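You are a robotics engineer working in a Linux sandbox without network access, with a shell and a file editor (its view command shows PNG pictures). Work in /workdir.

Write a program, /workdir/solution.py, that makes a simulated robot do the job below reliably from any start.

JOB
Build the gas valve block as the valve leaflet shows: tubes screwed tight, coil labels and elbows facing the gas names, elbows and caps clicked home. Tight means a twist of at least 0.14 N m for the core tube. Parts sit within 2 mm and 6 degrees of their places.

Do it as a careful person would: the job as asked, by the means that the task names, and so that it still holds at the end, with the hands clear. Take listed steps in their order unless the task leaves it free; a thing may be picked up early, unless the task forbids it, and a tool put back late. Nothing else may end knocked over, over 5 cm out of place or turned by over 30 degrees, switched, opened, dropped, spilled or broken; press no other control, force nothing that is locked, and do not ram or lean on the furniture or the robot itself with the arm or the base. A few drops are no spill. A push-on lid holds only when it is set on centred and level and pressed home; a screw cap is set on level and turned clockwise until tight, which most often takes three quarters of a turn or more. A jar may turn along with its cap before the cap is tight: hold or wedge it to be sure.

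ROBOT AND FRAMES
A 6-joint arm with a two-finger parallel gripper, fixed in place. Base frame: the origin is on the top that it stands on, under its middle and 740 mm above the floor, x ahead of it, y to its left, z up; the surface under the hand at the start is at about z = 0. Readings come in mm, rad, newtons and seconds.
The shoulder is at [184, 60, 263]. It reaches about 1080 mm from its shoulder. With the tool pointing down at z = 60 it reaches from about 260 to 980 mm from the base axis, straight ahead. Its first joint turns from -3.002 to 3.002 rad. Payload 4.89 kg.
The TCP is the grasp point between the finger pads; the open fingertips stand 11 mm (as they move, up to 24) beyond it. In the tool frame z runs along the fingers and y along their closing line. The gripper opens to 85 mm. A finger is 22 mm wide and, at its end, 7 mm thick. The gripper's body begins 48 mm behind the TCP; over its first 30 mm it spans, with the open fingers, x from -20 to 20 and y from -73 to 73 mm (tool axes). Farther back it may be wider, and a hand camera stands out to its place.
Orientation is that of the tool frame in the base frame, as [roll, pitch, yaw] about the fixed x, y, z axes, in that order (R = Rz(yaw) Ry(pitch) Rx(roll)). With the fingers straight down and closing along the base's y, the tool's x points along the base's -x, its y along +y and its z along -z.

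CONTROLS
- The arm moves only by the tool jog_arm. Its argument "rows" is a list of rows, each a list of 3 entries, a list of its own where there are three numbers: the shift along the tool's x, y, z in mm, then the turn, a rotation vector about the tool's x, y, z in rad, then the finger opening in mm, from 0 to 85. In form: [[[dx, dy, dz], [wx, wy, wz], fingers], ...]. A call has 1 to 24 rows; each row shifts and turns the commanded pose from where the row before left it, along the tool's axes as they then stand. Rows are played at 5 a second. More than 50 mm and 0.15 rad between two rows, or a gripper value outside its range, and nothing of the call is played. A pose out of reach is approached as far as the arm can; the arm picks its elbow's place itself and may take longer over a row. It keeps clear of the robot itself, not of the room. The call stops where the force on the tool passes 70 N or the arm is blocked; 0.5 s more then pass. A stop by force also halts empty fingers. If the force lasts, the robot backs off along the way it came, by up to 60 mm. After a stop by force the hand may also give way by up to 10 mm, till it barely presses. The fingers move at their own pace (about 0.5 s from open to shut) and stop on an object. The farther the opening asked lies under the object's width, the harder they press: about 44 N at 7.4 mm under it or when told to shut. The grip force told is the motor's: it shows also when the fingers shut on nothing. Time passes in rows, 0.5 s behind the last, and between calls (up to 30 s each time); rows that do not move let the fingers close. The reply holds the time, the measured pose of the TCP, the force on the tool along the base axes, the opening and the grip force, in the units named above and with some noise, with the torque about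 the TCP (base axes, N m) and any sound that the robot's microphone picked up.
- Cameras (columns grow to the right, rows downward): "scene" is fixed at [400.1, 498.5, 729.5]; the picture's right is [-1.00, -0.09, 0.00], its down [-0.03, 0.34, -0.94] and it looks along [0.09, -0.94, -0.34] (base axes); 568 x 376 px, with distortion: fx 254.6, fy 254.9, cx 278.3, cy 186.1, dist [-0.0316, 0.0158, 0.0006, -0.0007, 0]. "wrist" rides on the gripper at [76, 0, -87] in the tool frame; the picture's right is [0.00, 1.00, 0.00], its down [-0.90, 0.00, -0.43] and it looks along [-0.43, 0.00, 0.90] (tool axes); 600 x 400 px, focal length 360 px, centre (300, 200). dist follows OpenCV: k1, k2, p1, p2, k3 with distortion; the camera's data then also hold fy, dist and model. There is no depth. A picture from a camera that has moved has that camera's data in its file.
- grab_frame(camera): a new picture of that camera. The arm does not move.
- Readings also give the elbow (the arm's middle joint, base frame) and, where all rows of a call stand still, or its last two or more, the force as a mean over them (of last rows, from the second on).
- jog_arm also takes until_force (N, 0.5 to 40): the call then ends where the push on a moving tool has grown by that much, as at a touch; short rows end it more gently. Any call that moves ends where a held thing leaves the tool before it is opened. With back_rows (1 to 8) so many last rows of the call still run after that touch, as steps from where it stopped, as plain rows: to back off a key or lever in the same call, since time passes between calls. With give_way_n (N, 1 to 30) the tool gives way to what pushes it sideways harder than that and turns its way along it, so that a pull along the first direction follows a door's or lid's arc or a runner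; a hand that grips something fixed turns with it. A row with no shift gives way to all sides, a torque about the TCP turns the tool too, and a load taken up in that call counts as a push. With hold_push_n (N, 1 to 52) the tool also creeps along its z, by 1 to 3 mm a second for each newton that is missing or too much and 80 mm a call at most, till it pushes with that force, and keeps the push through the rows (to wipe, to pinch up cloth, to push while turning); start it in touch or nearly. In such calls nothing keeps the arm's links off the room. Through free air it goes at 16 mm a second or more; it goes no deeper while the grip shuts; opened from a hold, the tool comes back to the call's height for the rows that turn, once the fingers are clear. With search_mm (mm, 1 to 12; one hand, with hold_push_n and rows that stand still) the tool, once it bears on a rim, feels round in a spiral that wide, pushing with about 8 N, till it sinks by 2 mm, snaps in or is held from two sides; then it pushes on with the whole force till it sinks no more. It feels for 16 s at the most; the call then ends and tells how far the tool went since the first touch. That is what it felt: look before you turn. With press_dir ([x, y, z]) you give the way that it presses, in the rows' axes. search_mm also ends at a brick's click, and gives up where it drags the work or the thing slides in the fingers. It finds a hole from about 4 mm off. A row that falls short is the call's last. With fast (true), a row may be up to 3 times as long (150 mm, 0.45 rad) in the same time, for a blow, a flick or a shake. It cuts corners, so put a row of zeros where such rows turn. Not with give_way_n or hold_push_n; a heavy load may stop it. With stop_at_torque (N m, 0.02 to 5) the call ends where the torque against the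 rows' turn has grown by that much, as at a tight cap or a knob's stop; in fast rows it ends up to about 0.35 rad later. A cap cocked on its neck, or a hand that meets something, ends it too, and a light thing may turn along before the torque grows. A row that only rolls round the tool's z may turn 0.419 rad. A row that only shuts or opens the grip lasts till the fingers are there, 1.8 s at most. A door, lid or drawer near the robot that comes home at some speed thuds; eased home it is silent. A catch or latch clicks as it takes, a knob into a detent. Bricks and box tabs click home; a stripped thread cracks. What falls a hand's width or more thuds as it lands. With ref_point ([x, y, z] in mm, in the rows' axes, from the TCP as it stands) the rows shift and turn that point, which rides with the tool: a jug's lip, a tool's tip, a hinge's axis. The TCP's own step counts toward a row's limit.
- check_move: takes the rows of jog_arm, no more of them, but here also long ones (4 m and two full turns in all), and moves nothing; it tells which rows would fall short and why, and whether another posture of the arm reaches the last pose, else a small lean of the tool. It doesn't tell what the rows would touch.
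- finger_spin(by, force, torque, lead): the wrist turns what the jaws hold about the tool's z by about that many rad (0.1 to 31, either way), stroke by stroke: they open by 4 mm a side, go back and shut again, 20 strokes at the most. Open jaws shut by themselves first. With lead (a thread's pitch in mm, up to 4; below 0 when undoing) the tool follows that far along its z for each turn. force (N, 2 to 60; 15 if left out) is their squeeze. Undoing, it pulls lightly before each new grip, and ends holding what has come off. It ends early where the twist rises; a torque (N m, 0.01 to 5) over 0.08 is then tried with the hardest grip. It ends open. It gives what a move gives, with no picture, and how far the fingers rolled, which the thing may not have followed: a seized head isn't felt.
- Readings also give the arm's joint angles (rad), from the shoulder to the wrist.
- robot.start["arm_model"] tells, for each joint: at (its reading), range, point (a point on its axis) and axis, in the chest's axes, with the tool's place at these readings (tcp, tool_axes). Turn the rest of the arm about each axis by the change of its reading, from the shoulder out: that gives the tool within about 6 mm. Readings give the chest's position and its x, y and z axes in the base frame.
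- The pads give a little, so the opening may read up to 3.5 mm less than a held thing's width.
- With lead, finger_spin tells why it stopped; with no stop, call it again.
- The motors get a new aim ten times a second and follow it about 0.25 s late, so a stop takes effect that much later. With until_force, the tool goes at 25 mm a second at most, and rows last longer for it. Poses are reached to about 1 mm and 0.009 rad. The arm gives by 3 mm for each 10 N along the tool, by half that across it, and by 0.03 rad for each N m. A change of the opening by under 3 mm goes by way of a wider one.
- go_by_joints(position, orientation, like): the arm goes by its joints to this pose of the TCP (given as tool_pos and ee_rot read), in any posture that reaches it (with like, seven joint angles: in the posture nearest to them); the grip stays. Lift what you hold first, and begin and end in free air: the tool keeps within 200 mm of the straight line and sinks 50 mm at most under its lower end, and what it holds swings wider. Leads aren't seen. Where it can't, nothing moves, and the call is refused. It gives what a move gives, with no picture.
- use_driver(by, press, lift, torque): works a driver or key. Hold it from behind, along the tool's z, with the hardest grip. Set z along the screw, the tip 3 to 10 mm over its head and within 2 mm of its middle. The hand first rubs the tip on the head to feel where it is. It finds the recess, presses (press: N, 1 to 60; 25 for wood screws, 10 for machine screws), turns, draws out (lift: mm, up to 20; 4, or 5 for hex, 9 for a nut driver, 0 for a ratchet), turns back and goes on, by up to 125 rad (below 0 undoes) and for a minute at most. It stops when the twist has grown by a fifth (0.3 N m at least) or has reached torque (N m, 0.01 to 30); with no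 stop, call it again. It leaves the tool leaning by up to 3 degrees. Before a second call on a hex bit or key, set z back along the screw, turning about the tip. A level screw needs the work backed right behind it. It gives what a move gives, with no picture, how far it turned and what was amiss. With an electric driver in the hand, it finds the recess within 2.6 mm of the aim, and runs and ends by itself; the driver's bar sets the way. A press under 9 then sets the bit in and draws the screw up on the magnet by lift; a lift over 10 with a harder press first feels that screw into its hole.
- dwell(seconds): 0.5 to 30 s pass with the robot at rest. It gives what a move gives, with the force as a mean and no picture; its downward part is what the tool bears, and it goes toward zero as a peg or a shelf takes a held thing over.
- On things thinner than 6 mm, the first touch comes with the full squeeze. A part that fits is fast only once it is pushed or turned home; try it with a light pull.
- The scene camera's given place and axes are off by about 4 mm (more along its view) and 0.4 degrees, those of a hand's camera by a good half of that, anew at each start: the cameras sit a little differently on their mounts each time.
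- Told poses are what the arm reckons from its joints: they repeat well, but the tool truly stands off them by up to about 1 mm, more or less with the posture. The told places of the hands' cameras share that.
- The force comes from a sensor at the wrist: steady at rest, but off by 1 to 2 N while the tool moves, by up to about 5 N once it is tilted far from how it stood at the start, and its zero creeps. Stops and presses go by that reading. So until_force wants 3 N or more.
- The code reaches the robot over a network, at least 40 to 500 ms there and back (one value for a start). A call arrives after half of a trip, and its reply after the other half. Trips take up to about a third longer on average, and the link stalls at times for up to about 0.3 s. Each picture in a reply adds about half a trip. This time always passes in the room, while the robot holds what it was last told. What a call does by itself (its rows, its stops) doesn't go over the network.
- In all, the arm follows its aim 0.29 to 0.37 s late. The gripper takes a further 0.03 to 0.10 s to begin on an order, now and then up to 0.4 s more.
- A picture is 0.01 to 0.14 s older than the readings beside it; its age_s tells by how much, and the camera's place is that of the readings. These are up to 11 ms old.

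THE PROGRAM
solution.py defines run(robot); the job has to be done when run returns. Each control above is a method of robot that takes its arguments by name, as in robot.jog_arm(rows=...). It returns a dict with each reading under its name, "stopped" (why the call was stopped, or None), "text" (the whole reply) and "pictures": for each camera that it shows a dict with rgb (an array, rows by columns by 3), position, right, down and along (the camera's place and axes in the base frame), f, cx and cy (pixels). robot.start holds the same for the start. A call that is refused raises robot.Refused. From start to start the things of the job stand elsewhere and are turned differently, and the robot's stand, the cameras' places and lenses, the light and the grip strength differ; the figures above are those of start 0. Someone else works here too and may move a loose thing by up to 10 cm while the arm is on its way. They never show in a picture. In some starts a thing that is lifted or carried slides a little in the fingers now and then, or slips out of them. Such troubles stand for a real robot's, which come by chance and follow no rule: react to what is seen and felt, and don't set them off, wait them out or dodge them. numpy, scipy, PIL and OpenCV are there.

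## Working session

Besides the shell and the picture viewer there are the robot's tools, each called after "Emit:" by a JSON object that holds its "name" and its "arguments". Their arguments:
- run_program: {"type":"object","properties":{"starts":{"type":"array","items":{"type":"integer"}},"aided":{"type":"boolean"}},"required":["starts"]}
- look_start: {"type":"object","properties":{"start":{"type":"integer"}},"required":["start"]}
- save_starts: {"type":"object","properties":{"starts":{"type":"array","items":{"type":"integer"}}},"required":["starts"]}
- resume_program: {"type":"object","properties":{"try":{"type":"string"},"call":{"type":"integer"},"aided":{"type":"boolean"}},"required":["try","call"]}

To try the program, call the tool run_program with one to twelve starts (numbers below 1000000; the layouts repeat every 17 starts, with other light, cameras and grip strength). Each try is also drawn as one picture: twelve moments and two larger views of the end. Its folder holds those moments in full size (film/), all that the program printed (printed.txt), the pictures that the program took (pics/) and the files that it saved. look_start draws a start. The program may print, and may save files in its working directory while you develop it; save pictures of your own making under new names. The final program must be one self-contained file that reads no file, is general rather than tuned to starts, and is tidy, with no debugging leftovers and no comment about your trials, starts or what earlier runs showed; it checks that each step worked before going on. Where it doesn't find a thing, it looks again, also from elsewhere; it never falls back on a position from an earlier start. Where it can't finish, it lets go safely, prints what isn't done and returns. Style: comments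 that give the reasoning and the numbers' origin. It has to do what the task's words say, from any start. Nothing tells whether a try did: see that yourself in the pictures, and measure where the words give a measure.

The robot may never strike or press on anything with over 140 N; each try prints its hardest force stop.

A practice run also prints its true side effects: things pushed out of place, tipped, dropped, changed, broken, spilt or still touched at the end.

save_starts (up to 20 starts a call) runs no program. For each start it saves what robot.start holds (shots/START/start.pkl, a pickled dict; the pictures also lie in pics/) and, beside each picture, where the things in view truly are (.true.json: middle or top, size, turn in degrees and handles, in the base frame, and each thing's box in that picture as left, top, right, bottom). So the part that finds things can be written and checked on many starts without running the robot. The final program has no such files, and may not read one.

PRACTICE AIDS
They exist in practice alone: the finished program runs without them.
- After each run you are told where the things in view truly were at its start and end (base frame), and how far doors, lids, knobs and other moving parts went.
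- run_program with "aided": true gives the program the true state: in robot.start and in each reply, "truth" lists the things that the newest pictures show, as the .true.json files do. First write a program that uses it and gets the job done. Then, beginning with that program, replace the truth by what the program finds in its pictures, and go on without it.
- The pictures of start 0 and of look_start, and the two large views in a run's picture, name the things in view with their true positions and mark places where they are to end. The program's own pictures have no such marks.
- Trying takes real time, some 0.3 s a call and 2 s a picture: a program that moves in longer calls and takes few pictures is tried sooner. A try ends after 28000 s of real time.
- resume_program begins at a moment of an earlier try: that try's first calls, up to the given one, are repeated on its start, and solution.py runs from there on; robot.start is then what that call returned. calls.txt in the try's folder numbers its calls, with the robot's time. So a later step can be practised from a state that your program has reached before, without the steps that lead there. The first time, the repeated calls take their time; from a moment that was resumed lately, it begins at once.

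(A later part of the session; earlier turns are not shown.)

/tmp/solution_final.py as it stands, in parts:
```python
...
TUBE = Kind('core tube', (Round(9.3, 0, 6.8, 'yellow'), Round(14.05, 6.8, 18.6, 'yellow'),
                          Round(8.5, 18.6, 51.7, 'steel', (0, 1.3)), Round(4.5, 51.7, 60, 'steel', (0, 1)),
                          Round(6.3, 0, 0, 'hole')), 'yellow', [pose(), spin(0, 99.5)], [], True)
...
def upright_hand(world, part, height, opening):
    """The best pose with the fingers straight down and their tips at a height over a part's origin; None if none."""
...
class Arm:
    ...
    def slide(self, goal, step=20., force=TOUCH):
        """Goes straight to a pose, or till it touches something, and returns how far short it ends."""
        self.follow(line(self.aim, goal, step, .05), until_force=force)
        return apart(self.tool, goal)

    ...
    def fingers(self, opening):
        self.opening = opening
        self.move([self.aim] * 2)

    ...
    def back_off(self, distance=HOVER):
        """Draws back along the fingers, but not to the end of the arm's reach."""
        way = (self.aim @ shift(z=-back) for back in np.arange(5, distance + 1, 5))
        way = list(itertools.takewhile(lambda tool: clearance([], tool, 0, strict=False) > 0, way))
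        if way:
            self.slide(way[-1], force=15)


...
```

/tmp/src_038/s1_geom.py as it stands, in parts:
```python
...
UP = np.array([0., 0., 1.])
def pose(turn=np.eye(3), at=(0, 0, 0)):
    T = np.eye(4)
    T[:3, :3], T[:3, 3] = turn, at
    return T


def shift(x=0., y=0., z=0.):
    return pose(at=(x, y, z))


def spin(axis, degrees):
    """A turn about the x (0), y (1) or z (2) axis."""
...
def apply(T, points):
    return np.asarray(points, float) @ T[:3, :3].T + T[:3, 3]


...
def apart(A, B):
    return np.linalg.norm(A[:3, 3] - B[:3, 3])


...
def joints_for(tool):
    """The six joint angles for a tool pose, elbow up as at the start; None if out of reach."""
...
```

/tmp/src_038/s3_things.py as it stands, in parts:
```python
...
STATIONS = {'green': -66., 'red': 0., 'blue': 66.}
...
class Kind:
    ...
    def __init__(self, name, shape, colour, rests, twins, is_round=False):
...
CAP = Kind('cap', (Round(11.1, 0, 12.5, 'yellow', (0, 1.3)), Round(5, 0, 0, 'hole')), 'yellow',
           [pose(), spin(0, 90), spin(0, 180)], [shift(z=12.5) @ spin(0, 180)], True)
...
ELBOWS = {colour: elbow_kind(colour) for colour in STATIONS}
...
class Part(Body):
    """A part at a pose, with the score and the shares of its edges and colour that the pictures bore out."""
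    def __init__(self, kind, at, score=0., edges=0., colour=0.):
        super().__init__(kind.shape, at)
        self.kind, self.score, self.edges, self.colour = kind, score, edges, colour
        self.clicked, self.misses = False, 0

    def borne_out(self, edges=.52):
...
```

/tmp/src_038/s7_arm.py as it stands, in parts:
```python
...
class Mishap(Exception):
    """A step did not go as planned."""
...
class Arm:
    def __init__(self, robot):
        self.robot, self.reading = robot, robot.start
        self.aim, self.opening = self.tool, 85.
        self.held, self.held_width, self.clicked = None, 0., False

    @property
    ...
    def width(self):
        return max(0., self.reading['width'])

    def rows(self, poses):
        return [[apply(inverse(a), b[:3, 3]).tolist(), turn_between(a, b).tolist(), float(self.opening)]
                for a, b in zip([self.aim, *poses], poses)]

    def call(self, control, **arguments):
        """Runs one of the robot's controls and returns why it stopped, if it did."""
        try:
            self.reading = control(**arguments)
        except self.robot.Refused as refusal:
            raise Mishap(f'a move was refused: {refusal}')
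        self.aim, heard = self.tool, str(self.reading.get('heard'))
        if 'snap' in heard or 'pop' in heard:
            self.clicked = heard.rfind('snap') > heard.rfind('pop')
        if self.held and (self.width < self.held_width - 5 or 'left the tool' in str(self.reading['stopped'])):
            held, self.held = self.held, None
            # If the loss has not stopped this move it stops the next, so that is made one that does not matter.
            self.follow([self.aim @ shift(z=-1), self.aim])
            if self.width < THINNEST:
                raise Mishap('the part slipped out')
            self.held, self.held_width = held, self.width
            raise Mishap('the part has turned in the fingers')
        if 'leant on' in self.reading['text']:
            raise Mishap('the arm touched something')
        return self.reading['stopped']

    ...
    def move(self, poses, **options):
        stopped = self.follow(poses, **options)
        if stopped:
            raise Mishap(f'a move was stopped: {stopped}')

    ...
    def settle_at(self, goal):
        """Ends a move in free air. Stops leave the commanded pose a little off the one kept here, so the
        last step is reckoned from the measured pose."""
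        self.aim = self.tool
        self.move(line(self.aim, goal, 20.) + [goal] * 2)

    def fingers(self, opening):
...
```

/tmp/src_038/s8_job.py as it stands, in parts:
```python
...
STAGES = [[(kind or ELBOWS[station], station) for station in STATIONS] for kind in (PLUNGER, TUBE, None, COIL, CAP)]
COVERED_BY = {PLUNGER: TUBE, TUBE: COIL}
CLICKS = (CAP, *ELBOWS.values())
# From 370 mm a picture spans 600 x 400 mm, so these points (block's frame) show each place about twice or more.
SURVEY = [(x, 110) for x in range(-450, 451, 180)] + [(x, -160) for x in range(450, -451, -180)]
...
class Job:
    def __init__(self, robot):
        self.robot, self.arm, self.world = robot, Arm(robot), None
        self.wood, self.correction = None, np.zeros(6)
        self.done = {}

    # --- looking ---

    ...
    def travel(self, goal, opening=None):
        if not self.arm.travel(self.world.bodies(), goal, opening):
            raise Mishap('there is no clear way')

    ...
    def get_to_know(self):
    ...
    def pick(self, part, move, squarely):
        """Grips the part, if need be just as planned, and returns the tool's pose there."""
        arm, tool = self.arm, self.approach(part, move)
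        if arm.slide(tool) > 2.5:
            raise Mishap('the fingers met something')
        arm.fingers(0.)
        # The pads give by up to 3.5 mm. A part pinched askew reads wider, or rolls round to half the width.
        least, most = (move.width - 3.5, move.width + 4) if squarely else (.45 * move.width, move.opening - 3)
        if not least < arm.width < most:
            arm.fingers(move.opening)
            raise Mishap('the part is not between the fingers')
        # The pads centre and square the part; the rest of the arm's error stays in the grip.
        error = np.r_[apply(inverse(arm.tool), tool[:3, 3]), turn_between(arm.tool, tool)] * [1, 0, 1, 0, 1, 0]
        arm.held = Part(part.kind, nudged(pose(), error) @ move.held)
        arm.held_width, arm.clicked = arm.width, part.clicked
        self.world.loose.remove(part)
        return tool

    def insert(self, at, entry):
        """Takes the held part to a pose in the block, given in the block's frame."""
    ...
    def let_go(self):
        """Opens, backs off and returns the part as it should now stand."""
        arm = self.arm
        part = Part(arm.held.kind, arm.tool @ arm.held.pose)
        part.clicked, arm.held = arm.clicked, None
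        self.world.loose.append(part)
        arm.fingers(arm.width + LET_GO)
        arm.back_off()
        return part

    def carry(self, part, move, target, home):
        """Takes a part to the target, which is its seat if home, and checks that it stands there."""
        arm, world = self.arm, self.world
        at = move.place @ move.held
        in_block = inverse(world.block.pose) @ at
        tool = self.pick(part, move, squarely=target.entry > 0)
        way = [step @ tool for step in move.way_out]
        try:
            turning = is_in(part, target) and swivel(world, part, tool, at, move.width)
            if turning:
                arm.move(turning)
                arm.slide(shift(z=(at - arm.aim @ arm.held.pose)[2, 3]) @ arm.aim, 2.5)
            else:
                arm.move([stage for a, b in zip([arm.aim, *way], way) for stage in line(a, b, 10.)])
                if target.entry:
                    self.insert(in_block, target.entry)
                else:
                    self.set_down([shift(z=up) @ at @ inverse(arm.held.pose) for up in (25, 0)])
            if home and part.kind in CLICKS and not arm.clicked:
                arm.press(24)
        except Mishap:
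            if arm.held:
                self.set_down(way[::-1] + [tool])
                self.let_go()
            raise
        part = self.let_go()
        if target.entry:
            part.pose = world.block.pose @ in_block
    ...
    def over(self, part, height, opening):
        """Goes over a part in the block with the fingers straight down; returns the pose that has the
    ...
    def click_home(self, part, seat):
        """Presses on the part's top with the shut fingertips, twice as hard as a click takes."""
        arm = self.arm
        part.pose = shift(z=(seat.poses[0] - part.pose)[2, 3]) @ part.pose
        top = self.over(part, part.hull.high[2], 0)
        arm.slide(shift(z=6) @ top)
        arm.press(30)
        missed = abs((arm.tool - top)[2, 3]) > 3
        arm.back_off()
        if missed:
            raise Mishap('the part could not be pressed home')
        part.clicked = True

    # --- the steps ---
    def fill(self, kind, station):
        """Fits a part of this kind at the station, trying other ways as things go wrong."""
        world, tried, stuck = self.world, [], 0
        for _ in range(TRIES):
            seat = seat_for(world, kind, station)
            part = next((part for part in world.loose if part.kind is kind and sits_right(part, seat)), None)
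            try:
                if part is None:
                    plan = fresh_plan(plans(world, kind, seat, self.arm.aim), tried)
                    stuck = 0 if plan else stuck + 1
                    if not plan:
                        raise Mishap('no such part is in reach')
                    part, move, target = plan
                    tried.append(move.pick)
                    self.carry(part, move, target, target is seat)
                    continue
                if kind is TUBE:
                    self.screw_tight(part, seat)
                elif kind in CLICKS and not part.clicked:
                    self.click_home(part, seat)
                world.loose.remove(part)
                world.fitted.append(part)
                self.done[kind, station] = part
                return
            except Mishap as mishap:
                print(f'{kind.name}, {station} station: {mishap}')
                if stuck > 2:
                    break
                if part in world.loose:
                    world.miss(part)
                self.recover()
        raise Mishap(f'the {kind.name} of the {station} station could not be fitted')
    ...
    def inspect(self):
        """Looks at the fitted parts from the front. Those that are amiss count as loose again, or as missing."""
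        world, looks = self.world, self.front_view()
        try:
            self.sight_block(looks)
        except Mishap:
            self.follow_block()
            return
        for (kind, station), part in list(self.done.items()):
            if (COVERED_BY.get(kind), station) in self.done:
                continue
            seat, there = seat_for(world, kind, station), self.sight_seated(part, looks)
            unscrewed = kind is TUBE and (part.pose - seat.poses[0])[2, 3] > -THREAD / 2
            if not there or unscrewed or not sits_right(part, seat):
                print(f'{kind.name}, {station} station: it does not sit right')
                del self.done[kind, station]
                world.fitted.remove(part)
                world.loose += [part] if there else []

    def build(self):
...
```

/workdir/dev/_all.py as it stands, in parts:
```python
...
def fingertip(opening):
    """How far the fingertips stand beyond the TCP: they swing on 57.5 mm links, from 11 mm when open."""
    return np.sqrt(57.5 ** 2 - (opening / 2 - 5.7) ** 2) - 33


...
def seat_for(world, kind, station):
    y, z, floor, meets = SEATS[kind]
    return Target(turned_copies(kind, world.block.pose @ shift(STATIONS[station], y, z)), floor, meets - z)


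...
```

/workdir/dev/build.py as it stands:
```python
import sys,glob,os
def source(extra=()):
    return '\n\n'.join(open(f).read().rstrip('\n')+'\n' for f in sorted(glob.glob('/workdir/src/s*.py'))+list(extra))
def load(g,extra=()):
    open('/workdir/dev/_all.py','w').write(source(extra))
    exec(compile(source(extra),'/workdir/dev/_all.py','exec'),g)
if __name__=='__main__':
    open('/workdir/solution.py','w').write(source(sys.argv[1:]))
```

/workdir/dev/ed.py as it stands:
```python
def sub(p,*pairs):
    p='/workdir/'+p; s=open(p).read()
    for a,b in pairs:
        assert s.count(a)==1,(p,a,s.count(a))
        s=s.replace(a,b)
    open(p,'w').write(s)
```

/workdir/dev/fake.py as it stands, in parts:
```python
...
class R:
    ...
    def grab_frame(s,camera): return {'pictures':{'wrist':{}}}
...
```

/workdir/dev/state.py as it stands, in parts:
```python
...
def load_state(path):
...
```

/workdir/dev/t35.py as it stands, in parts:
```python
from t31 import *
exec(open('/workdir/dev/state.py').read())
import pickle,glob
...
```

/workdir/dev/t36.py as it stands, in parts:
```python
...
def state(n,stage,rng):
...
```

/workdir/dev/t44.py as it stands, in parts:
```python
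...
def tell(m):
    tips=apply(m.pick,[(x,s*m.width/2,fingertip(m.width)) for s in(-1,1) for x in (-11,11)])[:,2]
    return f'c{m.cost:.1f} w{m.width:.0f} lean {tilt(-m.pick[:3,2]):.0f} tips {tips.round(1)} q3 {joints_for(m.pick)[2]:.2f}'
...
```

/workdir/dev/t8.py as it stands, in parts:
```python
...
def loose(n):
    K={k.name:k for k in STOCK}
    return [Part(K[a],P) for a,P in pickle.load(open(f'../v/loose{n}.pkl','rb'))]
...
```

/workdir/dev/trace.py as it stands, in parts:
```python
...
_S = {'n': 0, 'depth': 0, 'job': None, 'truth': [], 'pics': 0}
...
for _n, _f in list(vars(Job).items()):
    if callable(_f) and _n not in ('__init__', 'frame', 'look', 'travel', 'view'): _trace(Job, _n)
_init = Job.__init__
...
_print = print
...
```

```bash
cd /workdir; diff -rq src /tmp/src_038; grep -n "clicked\|CLICKS\|Arm(" src/*.py dev/*.py | grep -v _all.py | cut -c1-170; sed -n 120,140p dev/trace.py; cat > /tmp/e1.py <<'EOF'
import sys; sys.path.insert(0, '/workdir/dev')
from ed import sub
sub('src/s3_things.py', ("        self.clicked, self.misses = False, 0\n", "        self.misses = 0\n"))
sub('src/s7_arm.py',
 ("""    def __init__(self, robot):
        self.robot, self.reading = robot, robot.start
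        self.aim, self.opening = self.tool, 85.
        self.held, self.held_width, self.clicked = None, 0., False
""", """    def __init__(self, robot, listen):
        self.robot, self.reading, self.listen = robot, robot.start, listen
        self.aim, self.opening = self.tool, 85.
        self.held, self.held_width = None, 0.
"""),
 ("""        return max(0., self.reading['width'])

""", """        return max(0., self.reading['width'])

    @property
    def tips(self):
        return apply(self.tool, (0, 0, fingertip(self.width)))

"""),
 ("""        try:
            self.reading = control(**arguments)
""", """        before = self.tips
        try:
            self.reading = control(**arguments)
"""),
 ("""        self.aim, heard = self.tool, str(self.reading.get('heard'))
        if 'snap' in heard or 'pop' in heard:
            self.clicked = heard.rfind('snap') > heard.rfind('pop')
""", """        self.aim = self.tool
        self.listen(str(self.reading.get('heard')), np.array([before, self.tips]))
"""))
sub('src/s8_job.py',
 ("CLICKS = (CAP, *ELBOWS.values())\n",
  "CLICKS = {(kind, station) for station in STATIONS for kind in (ELBOWS[station], CAP)}  # the steps that end in a click\n"),
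 ("""        self.robot, self.arm, self.world = robot, Arm(robot), None
        self.wood, self.correction = None, np.zeros(6)
        self.done = {}

""", """        self.robot, self.arm, self.world = robot, Arm(robot, self.listen), None
        self.wood, self.correction = None, np.zeros(6)
        self.done, self.unclicked, self.pops = {}, set(CLICKS), 0

    # --- listening ---

    def listen(self, heard, tips):
        \"\"\"Keeps track of what is clicked home, from a move's sounds and the fingertips' places before and after it.

        A part snaps as it takes, and pops if it comes free again, as it may when the fingers open or shut on it.
        A free one stands under a millimetre higher, which the camera cannot tell.\"\"\"
        if not self.world or not ('snap' in heard or 'pop' in heard):
            return
        # These seats are 56 mm or more apart.
        at_hand = {step for step in CLICKS
                   if np.linalg.norm(tips - seat_for(self.world, *step).poses[0][:3, 3], axis=1).min() < 28}
        if 'pop' not in heard:
            self.unclicked -= at_hand
            return
        self.pops += 1
        # A pop away from the fingers may have come from any of them.
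        self.unclicked |= at_hand or CLICKS
        for step in self.unclicked & set(self.done):
            self.world.loose.append(self.undo(step))

    def undo(self, step):
        \"\"\"Counts a step as not done after all, and returns its part.\"\"\"
        self.unclicked |= CLICKS & {step}
        self.world.fitted.remove(self.done[step])
        return self.done.pop(step)

"""),
 ("        arm.held_width, arm.clicked = arm.width, part.clicked\n", "        arm.held_width = arm.width\n"),
 ("""        part = Part(arm.held.kind, arm.tool @ arm.held.pose)
        part.clicked, arm.held = arm.clicked, None
""", """        part, arm.held = Part(arm.held.kind, arm.tool @ arm.held.pose), None
"""),
 ("""    def carry(self, part, move, target, home):
        \"\"\"Takes a part to the target, which is its seat if home, and checks that it stands there.\"\"\"
""", """    def carry(self, part, move, target, step):
        \"\"\"Takes a part to the target, which is the step's seat if there is one, and checks that it stands there.\"\"\"
"""),
 ("""way = [step @ tool for step in move.way_out]""", """way = [leg @ tool for leg in move.way_out]"""),
 ("            if home and part.kind in CLICKS and not arm.clicked:\n", "            if step in self.unclicked:\n"),
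 ("""        \"\"\"Presses on the part's top with the shut fingertips, twice as hard as a click takes.\"\"\"
        arm = self.arm
""", """        \"\"\"Presses on the part's top with the shut fingertips, twice as hard as a click takes.

        If it bears that at its right height without a snap, it was home already.\"\"\"
        arm, pops = self.arm, self.pops
"""),
 ("""        if missed:
            raise Mishap('the part could not be pressed home')
        part.clicked = True
""", """        if missed or self.pops > pops:
            raise Mishap('the part could not be pressed home')
"""),
 ("""        world, tried, stuck = self.world, [], 0
""", """        world, step, tried, stuck = self.world, (kind, station), [], 0
"""),
 ("self.carry(part, move, target, target is seat)", "self.carry(part, move, target, step if target is seat else None)"),
 ("""                elif kind in CLICKS and not part.clicked:
                    self.click_home(part, seat)
""", """                elif step in self.unclicked:
                    print(f'{kind.name}, {station} station: it is not fast yet, so it is pressed home')
                    self.click_home(part, seat)
                    self.unclicked.discard(step)
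"""),
 ("                self.done[kind, station] = part\n", "                self.done[step] = part\n"),
 ("""                del self.done[kind, station]
                world.fitted.remove(part)
""", """                self.undo((kind, station))
"""))
EOF
python /tmp/e1.py; grep -n "clicked" src/*.py; sed -n 1,16p src/s1_geom.py
```

```text
src/s1_geom.py:4:clicked into the port of its colour, hose towards the gas names; coils over the tubes, labels the same way; caps
src/s1_geom.py:5:clicked onto the studs.
src/s3_things.py:73:        self.clicked, self.misses = False, 0
src/s6_plan.py:346:    """Whether the part needs no more than to be screwed or clicked home; 4 degrees leave 2 for the error of sight."""
src/s7_arm.py:18:        self.held, self.held_width, self.clicked = None, 0., False
src/s7_arm.py:40:            self.clicked = heard.rfind('snap') > heard.rfind('pop')
src/s8_job.py:8:CLICKS = (CAP, *ELBOWS.values())
src/s8_job.py:19:        self.robot, self.arm, self.world = robot, Arm(robot), None
src/s8_job.py:246:        arm.held_width, arm.clicked = arm.width, part.clicked
src/s8_job.py:287:        part.clicked, arm.held = arm.clicked, None
src/s8_job.py:311:            if home and part.kind in CLICKS and not arm.clicked:
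src/s8_job.py:372:        part.clicked = True
src/s8_job.py:394:                elif kind in CLICKS and not part.clicked:
dev/state.py:6:        p = Part(K[t[0]], t[1], 1, 1, 1); p.clicked = t[2]; return p
dev/survey_exp.py:82:        w=World(); a=Arm(robot,w)
dev/trace.py:109:    w = self.world; P = lambda q: (q.kind.name, q.pose, q.clicked)
    except Exception:
        s = traceback.format_exc(); log(s); _print(s[-600:])
    import resource; _print('calls', _S['n'], 'cpu', round(time.process_time()), 'MB', resource.getrusage(0).ru_maxrss >> 10)
src/s1_geom.py:4:clicked into the port of its colour, hose towards the gas names; coils over the tubes, labels the same way; caps
src/s1_geom.py:5:clicked onto the studs.
src/s6_plan.py:346:    """Whether the part needs no more than to be screwed or clicked home; 4 degrees leave 2 for the error of sight."""
src/s8_job.py:21:        self.done, self.unclicked, self.pops = {}, set(CLICKS), 0
src/s8_job.py:26:        """Keeps track of what is clicked home, from a move's sounds and the fingertips' places before and after it.
src/s8_job.py:36:            self.unclicked -= at_hand
src/s8_job.py:40:        self.unclicked |= at_hand or CLICKS
src/s8_job.py:41:        for step in self.unclicked & set(self.done):
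src/s8_job.py:46:        self.unclicked |= CLICKS & {step}
src/s8_job.py:337:            if step in self.unclicked:
src/s8_job.py:421:                elif step in self.unclicked:
src/s8_job.py:424:                    self.unclicked.discard(step)
"""Builds the gas valve block as its leaflet shows.

The leaflet's order is: plungers into the bores, dark end down; core tubes screwed tight over them; each elbow
clicked into the port of its colour, hose towards the gas names; coils over the tubes, labels the same way; caps
clicked onto the studs.

The block is spotted by its three coloured ports and measured from close by, which also calibrates the hand camera.
A survey of the bench then finds racks, leaflet and parts by fitting their shapes to edges and colours. For each
part the program plans one grip that suits both the pick and the seat, regripping where there is none. It sights
the part before the pick, in the fingers and in its seat, and inspects the block after each of the leaflet's steps.
Whatever has been moved or has slipped out is searched for and taken up again.

Lengths are in mm; angles are in degrees unless they belong to joints, rotation vectors or the robot's controls.
"""
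import itertools
from collections import namedtuple
```

```bash
cd /workdir; cat > /tmp/e2.py <<'EOF'
import sys; sys.path.insert(0, '/workdir/dev')
from ed import sub
sub('src/s8_job.py',
 ("A free one stands under a millimetre higher, which the camera cannot tell.", "A free one stands only about a millimetre higher, which the camera cannot tell."),
 ("These seats are 56 mm or more apart.", "These seats are 55 mm or more apart."), ("axis=1).min() < 28}", "axis=1).min() < 27}"))
sub('src/s1_geom.py',
 ("Whatever has been moved or has slipped out is searched for and taken up again.\n",
  "It listens for each click. Whatever has been moved or has slipped out is searched for and taken up again.\n"))
sub('dev/trace.py', ("(q.kind.name, q.pose, q.clicked)", "(q.kind.name, q.pose, False)"),
 ("'frame', 'look', 'travel', 'view'):", "'frame', 'look', 'travel', 'view', 'listen'):"))
EOF
python /tmp/e2.py
cat > dev/probe.py <<'EOF'
# dev only: measures the tubes' twist after their stage, and pulls on every elbow and cap at the end
def _true_yaw(job, tube):
    r = job.robot.grab_frame(camera='wrist')
    c = [x for x in r.get('truth') or [] if x['name'] == 'core tube' and np.linalg.norm(np.array(x['centre'][:2]) - tube.pose[:2, 3]) < 10]
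    return c[0]['yaw'] if c else np.nan
def _twist(job, station):
    arm, tube = job.arm, job.done[TUBE, station]
    grip = job.over(tube, 10.5, 38); y0 = _true_yaw(job, tube); arm.slide(grip); arm.move([arm.aim] * 3)
    t0 = arm.reading['torque'][2]; arm.fingers(0.); arm.move([arm.aim] * 3); out = []
    for k in range(14):
        t = t0 - arm.reading['torque'][2]
        out.append((round(-t, 2), float((_true_yaw(job, tube) - y0 + 180) % 360 - 180)))
        if abs(t) > .24: break
        arm.move([arm.aim @ spin(2, .8)] * 3)
    arm.fingers(38.); arm.back_off()
    _print('twist', station, ' '.join(f'{a:.2f}/{b:.0f}' for a, b in out))
def _pull(job, step):
    arm, w, part = job.arm, job.world, job.done[step]
    height, opening = (-5, 32) if step[0] is not CAP else (3, 36)
    seat = seat_for(w, *step).poses[0]
    tools = [pose(w.block.pose[:3, :3], seat[:3, 3] + (height + fingertip(20)) * UP) @ shift(y=0 if step[0] is CAP else -2) @ spin(2, yaw) @ spin(0, 180) for yaw in (90, -90)]
    tool = min(tools, key=lambda t: abs(joints_for(t)[5]))
    high = shift(z=150 - tool[2, 3] + 30) @ tool
    job.travel(high, opening); pops = job.pops
    arm.slide(tool); arm.fingers(0.); arm.move([arm.aim] * 3); z0, f0, most = arm.tool[2, 3], arm.reading['force'][2], 0
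    for k in range(5):
        if job.pops > pops: break
        arm.move([shift(z=1) @ arm.aim] * 3); most = max(most, f0 - arm.reading['force'][2])
    verdict = f'{step[0].name[:1]}{step[1][0]}:' + (f'pop after {most:.0f}N' if job.pops > pops else f'holds {most:.0f}N' if most > 3 else 'LOOSE!!!')
    arm.move([shift(z=z0 + 1.2 - arm.aim[2, 3]) @ arm.aim] * 3); arm.fingers(opening); arm.slide(high, force=15)
    return verdict
def _build(self):
    self.get_to_know(); steps = []
    def rounds():
        for _ in range(4):
            for step in steps:
                if step not in self.done: self.fill(*step)
            self.inspect()
            if len(self.done) == len(steps): return
        raise Mishap('a part cannot be made to sit right')
    for k, stage in enumerate(STAGES):
        steps += stage; rounds()
        if k == 1 and self.robot.start.get('truth'):
            for station in TWIST_AT: _twist(self, station)
    _print('built;', 'true z', sorted({(x['name'][-5:], x['centre'][2]) for x in _S['truth'] or [] if x['name'][-3:] in ('bow', 'cap')}))
    _print('pull:', *[_pull(self, step) for step in steps if step in CLICKS])
    global print
    said = []; print = said.append
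    rounds()
    print = _print; _print('pressed again:', len(said), [s for s in said if 'not fast' not in s])
Job.build = _build
TWIST_AT = ['red']
EOF
grep -n "print" dev/trace.py | cut -c1-160; cat dev/state.py
cat > /tmp/t50.py <<'EOF'
import sys, glob; sys.path.insert(0, '/workdir/dev')
import build; build.load(globals(), ['/workdir/dev/state.py'])
for f in sorted(glob.glob('/workdir/runs/03[23]_*/st/*cap_green.pkl')):
    w, done, s = load_state(f)
    for st in STATIONS:
        p = Part(CAP, seat_for(w, CAP, st).poses[0]); w.fitted.append(p); done[CAP, st] = p
    print(f.split('/')[-3], [upright_hand(w, done[k], done[k].hull.high[2], 0) is not None for k in CLICKS])
EOF
OMP_NUM_THREADS=1 python /tmp/t50.py
```

```text
3:np.set_printoptions(precision=1, suppress=True, linewidth=200, legacy='1.25')
6:def log(*a): print('  ' * _S['depth'] + ' '.join(map(str, a)), file=_LOG)
116:_print = print
121:        s = traceback.format_exc(); log(s); _print(s[-600:])
122:    import resource; _print('calls', _S['n'], 'cpu', round(time.process_time()), 'MB', resource.getrusage(0).ru_maxrss >> 10)
# dev: rebuilds the world from a state dump
def load_state(path):
    import pickle
    s = pickle.load(open(path, 'rb')); K = {k.name: k for k in STOCK}
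    def P(t):
        p = Part(K[t[0]], t[1], 1, 1, 1); p.clicked = t[2]; return p
    w = World(s['block']); w.racks = [Body(sh, p) for sh, p in zip((PLUNGER_RACK, COIL_RACK), s['racks'])]
    w.leaflet = Body(LEAFLET, s['leaflet']); g = Ground(np.zeros(Ground.X.shape, bool)); g.maps = s['clutter'][1]
    w.clutter = Body((g,), s['clutter'][0]); w.loose = [P(t) for t in s['loose']]
    done = {(K[k], st): P(t) for (k, st), t in s['done'].items()}; w.fitted = list(done.values())
    return w, done, s
032_start178 [True, True, True, True, True, True]
032_start179 [True, True, True, True, True, True]
032_start182 [True, True, True, True, True, True]
032_start183 [True, True, True, True, True, True]
032_start184 [True, True, True, True, True, True]
033_start185 [True, True, True, True, True, True]
033_start186 [True, True, True, True, True, True]
033_start188 [True, True, True, True, True, True]
033_start194 [True, True, True, True, True, True]
033_start197 [True, True, True, True, True, True]
033_start198 [True, True, True, True, True, True]
```

```bash
cd /workdir/dev; python build.py trace.py probe.py; cd ..; python -c "import ast;ast.parse(open('solution.py').read())"; awk 'length>120' src/*.py
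```

```text
(no output)
```

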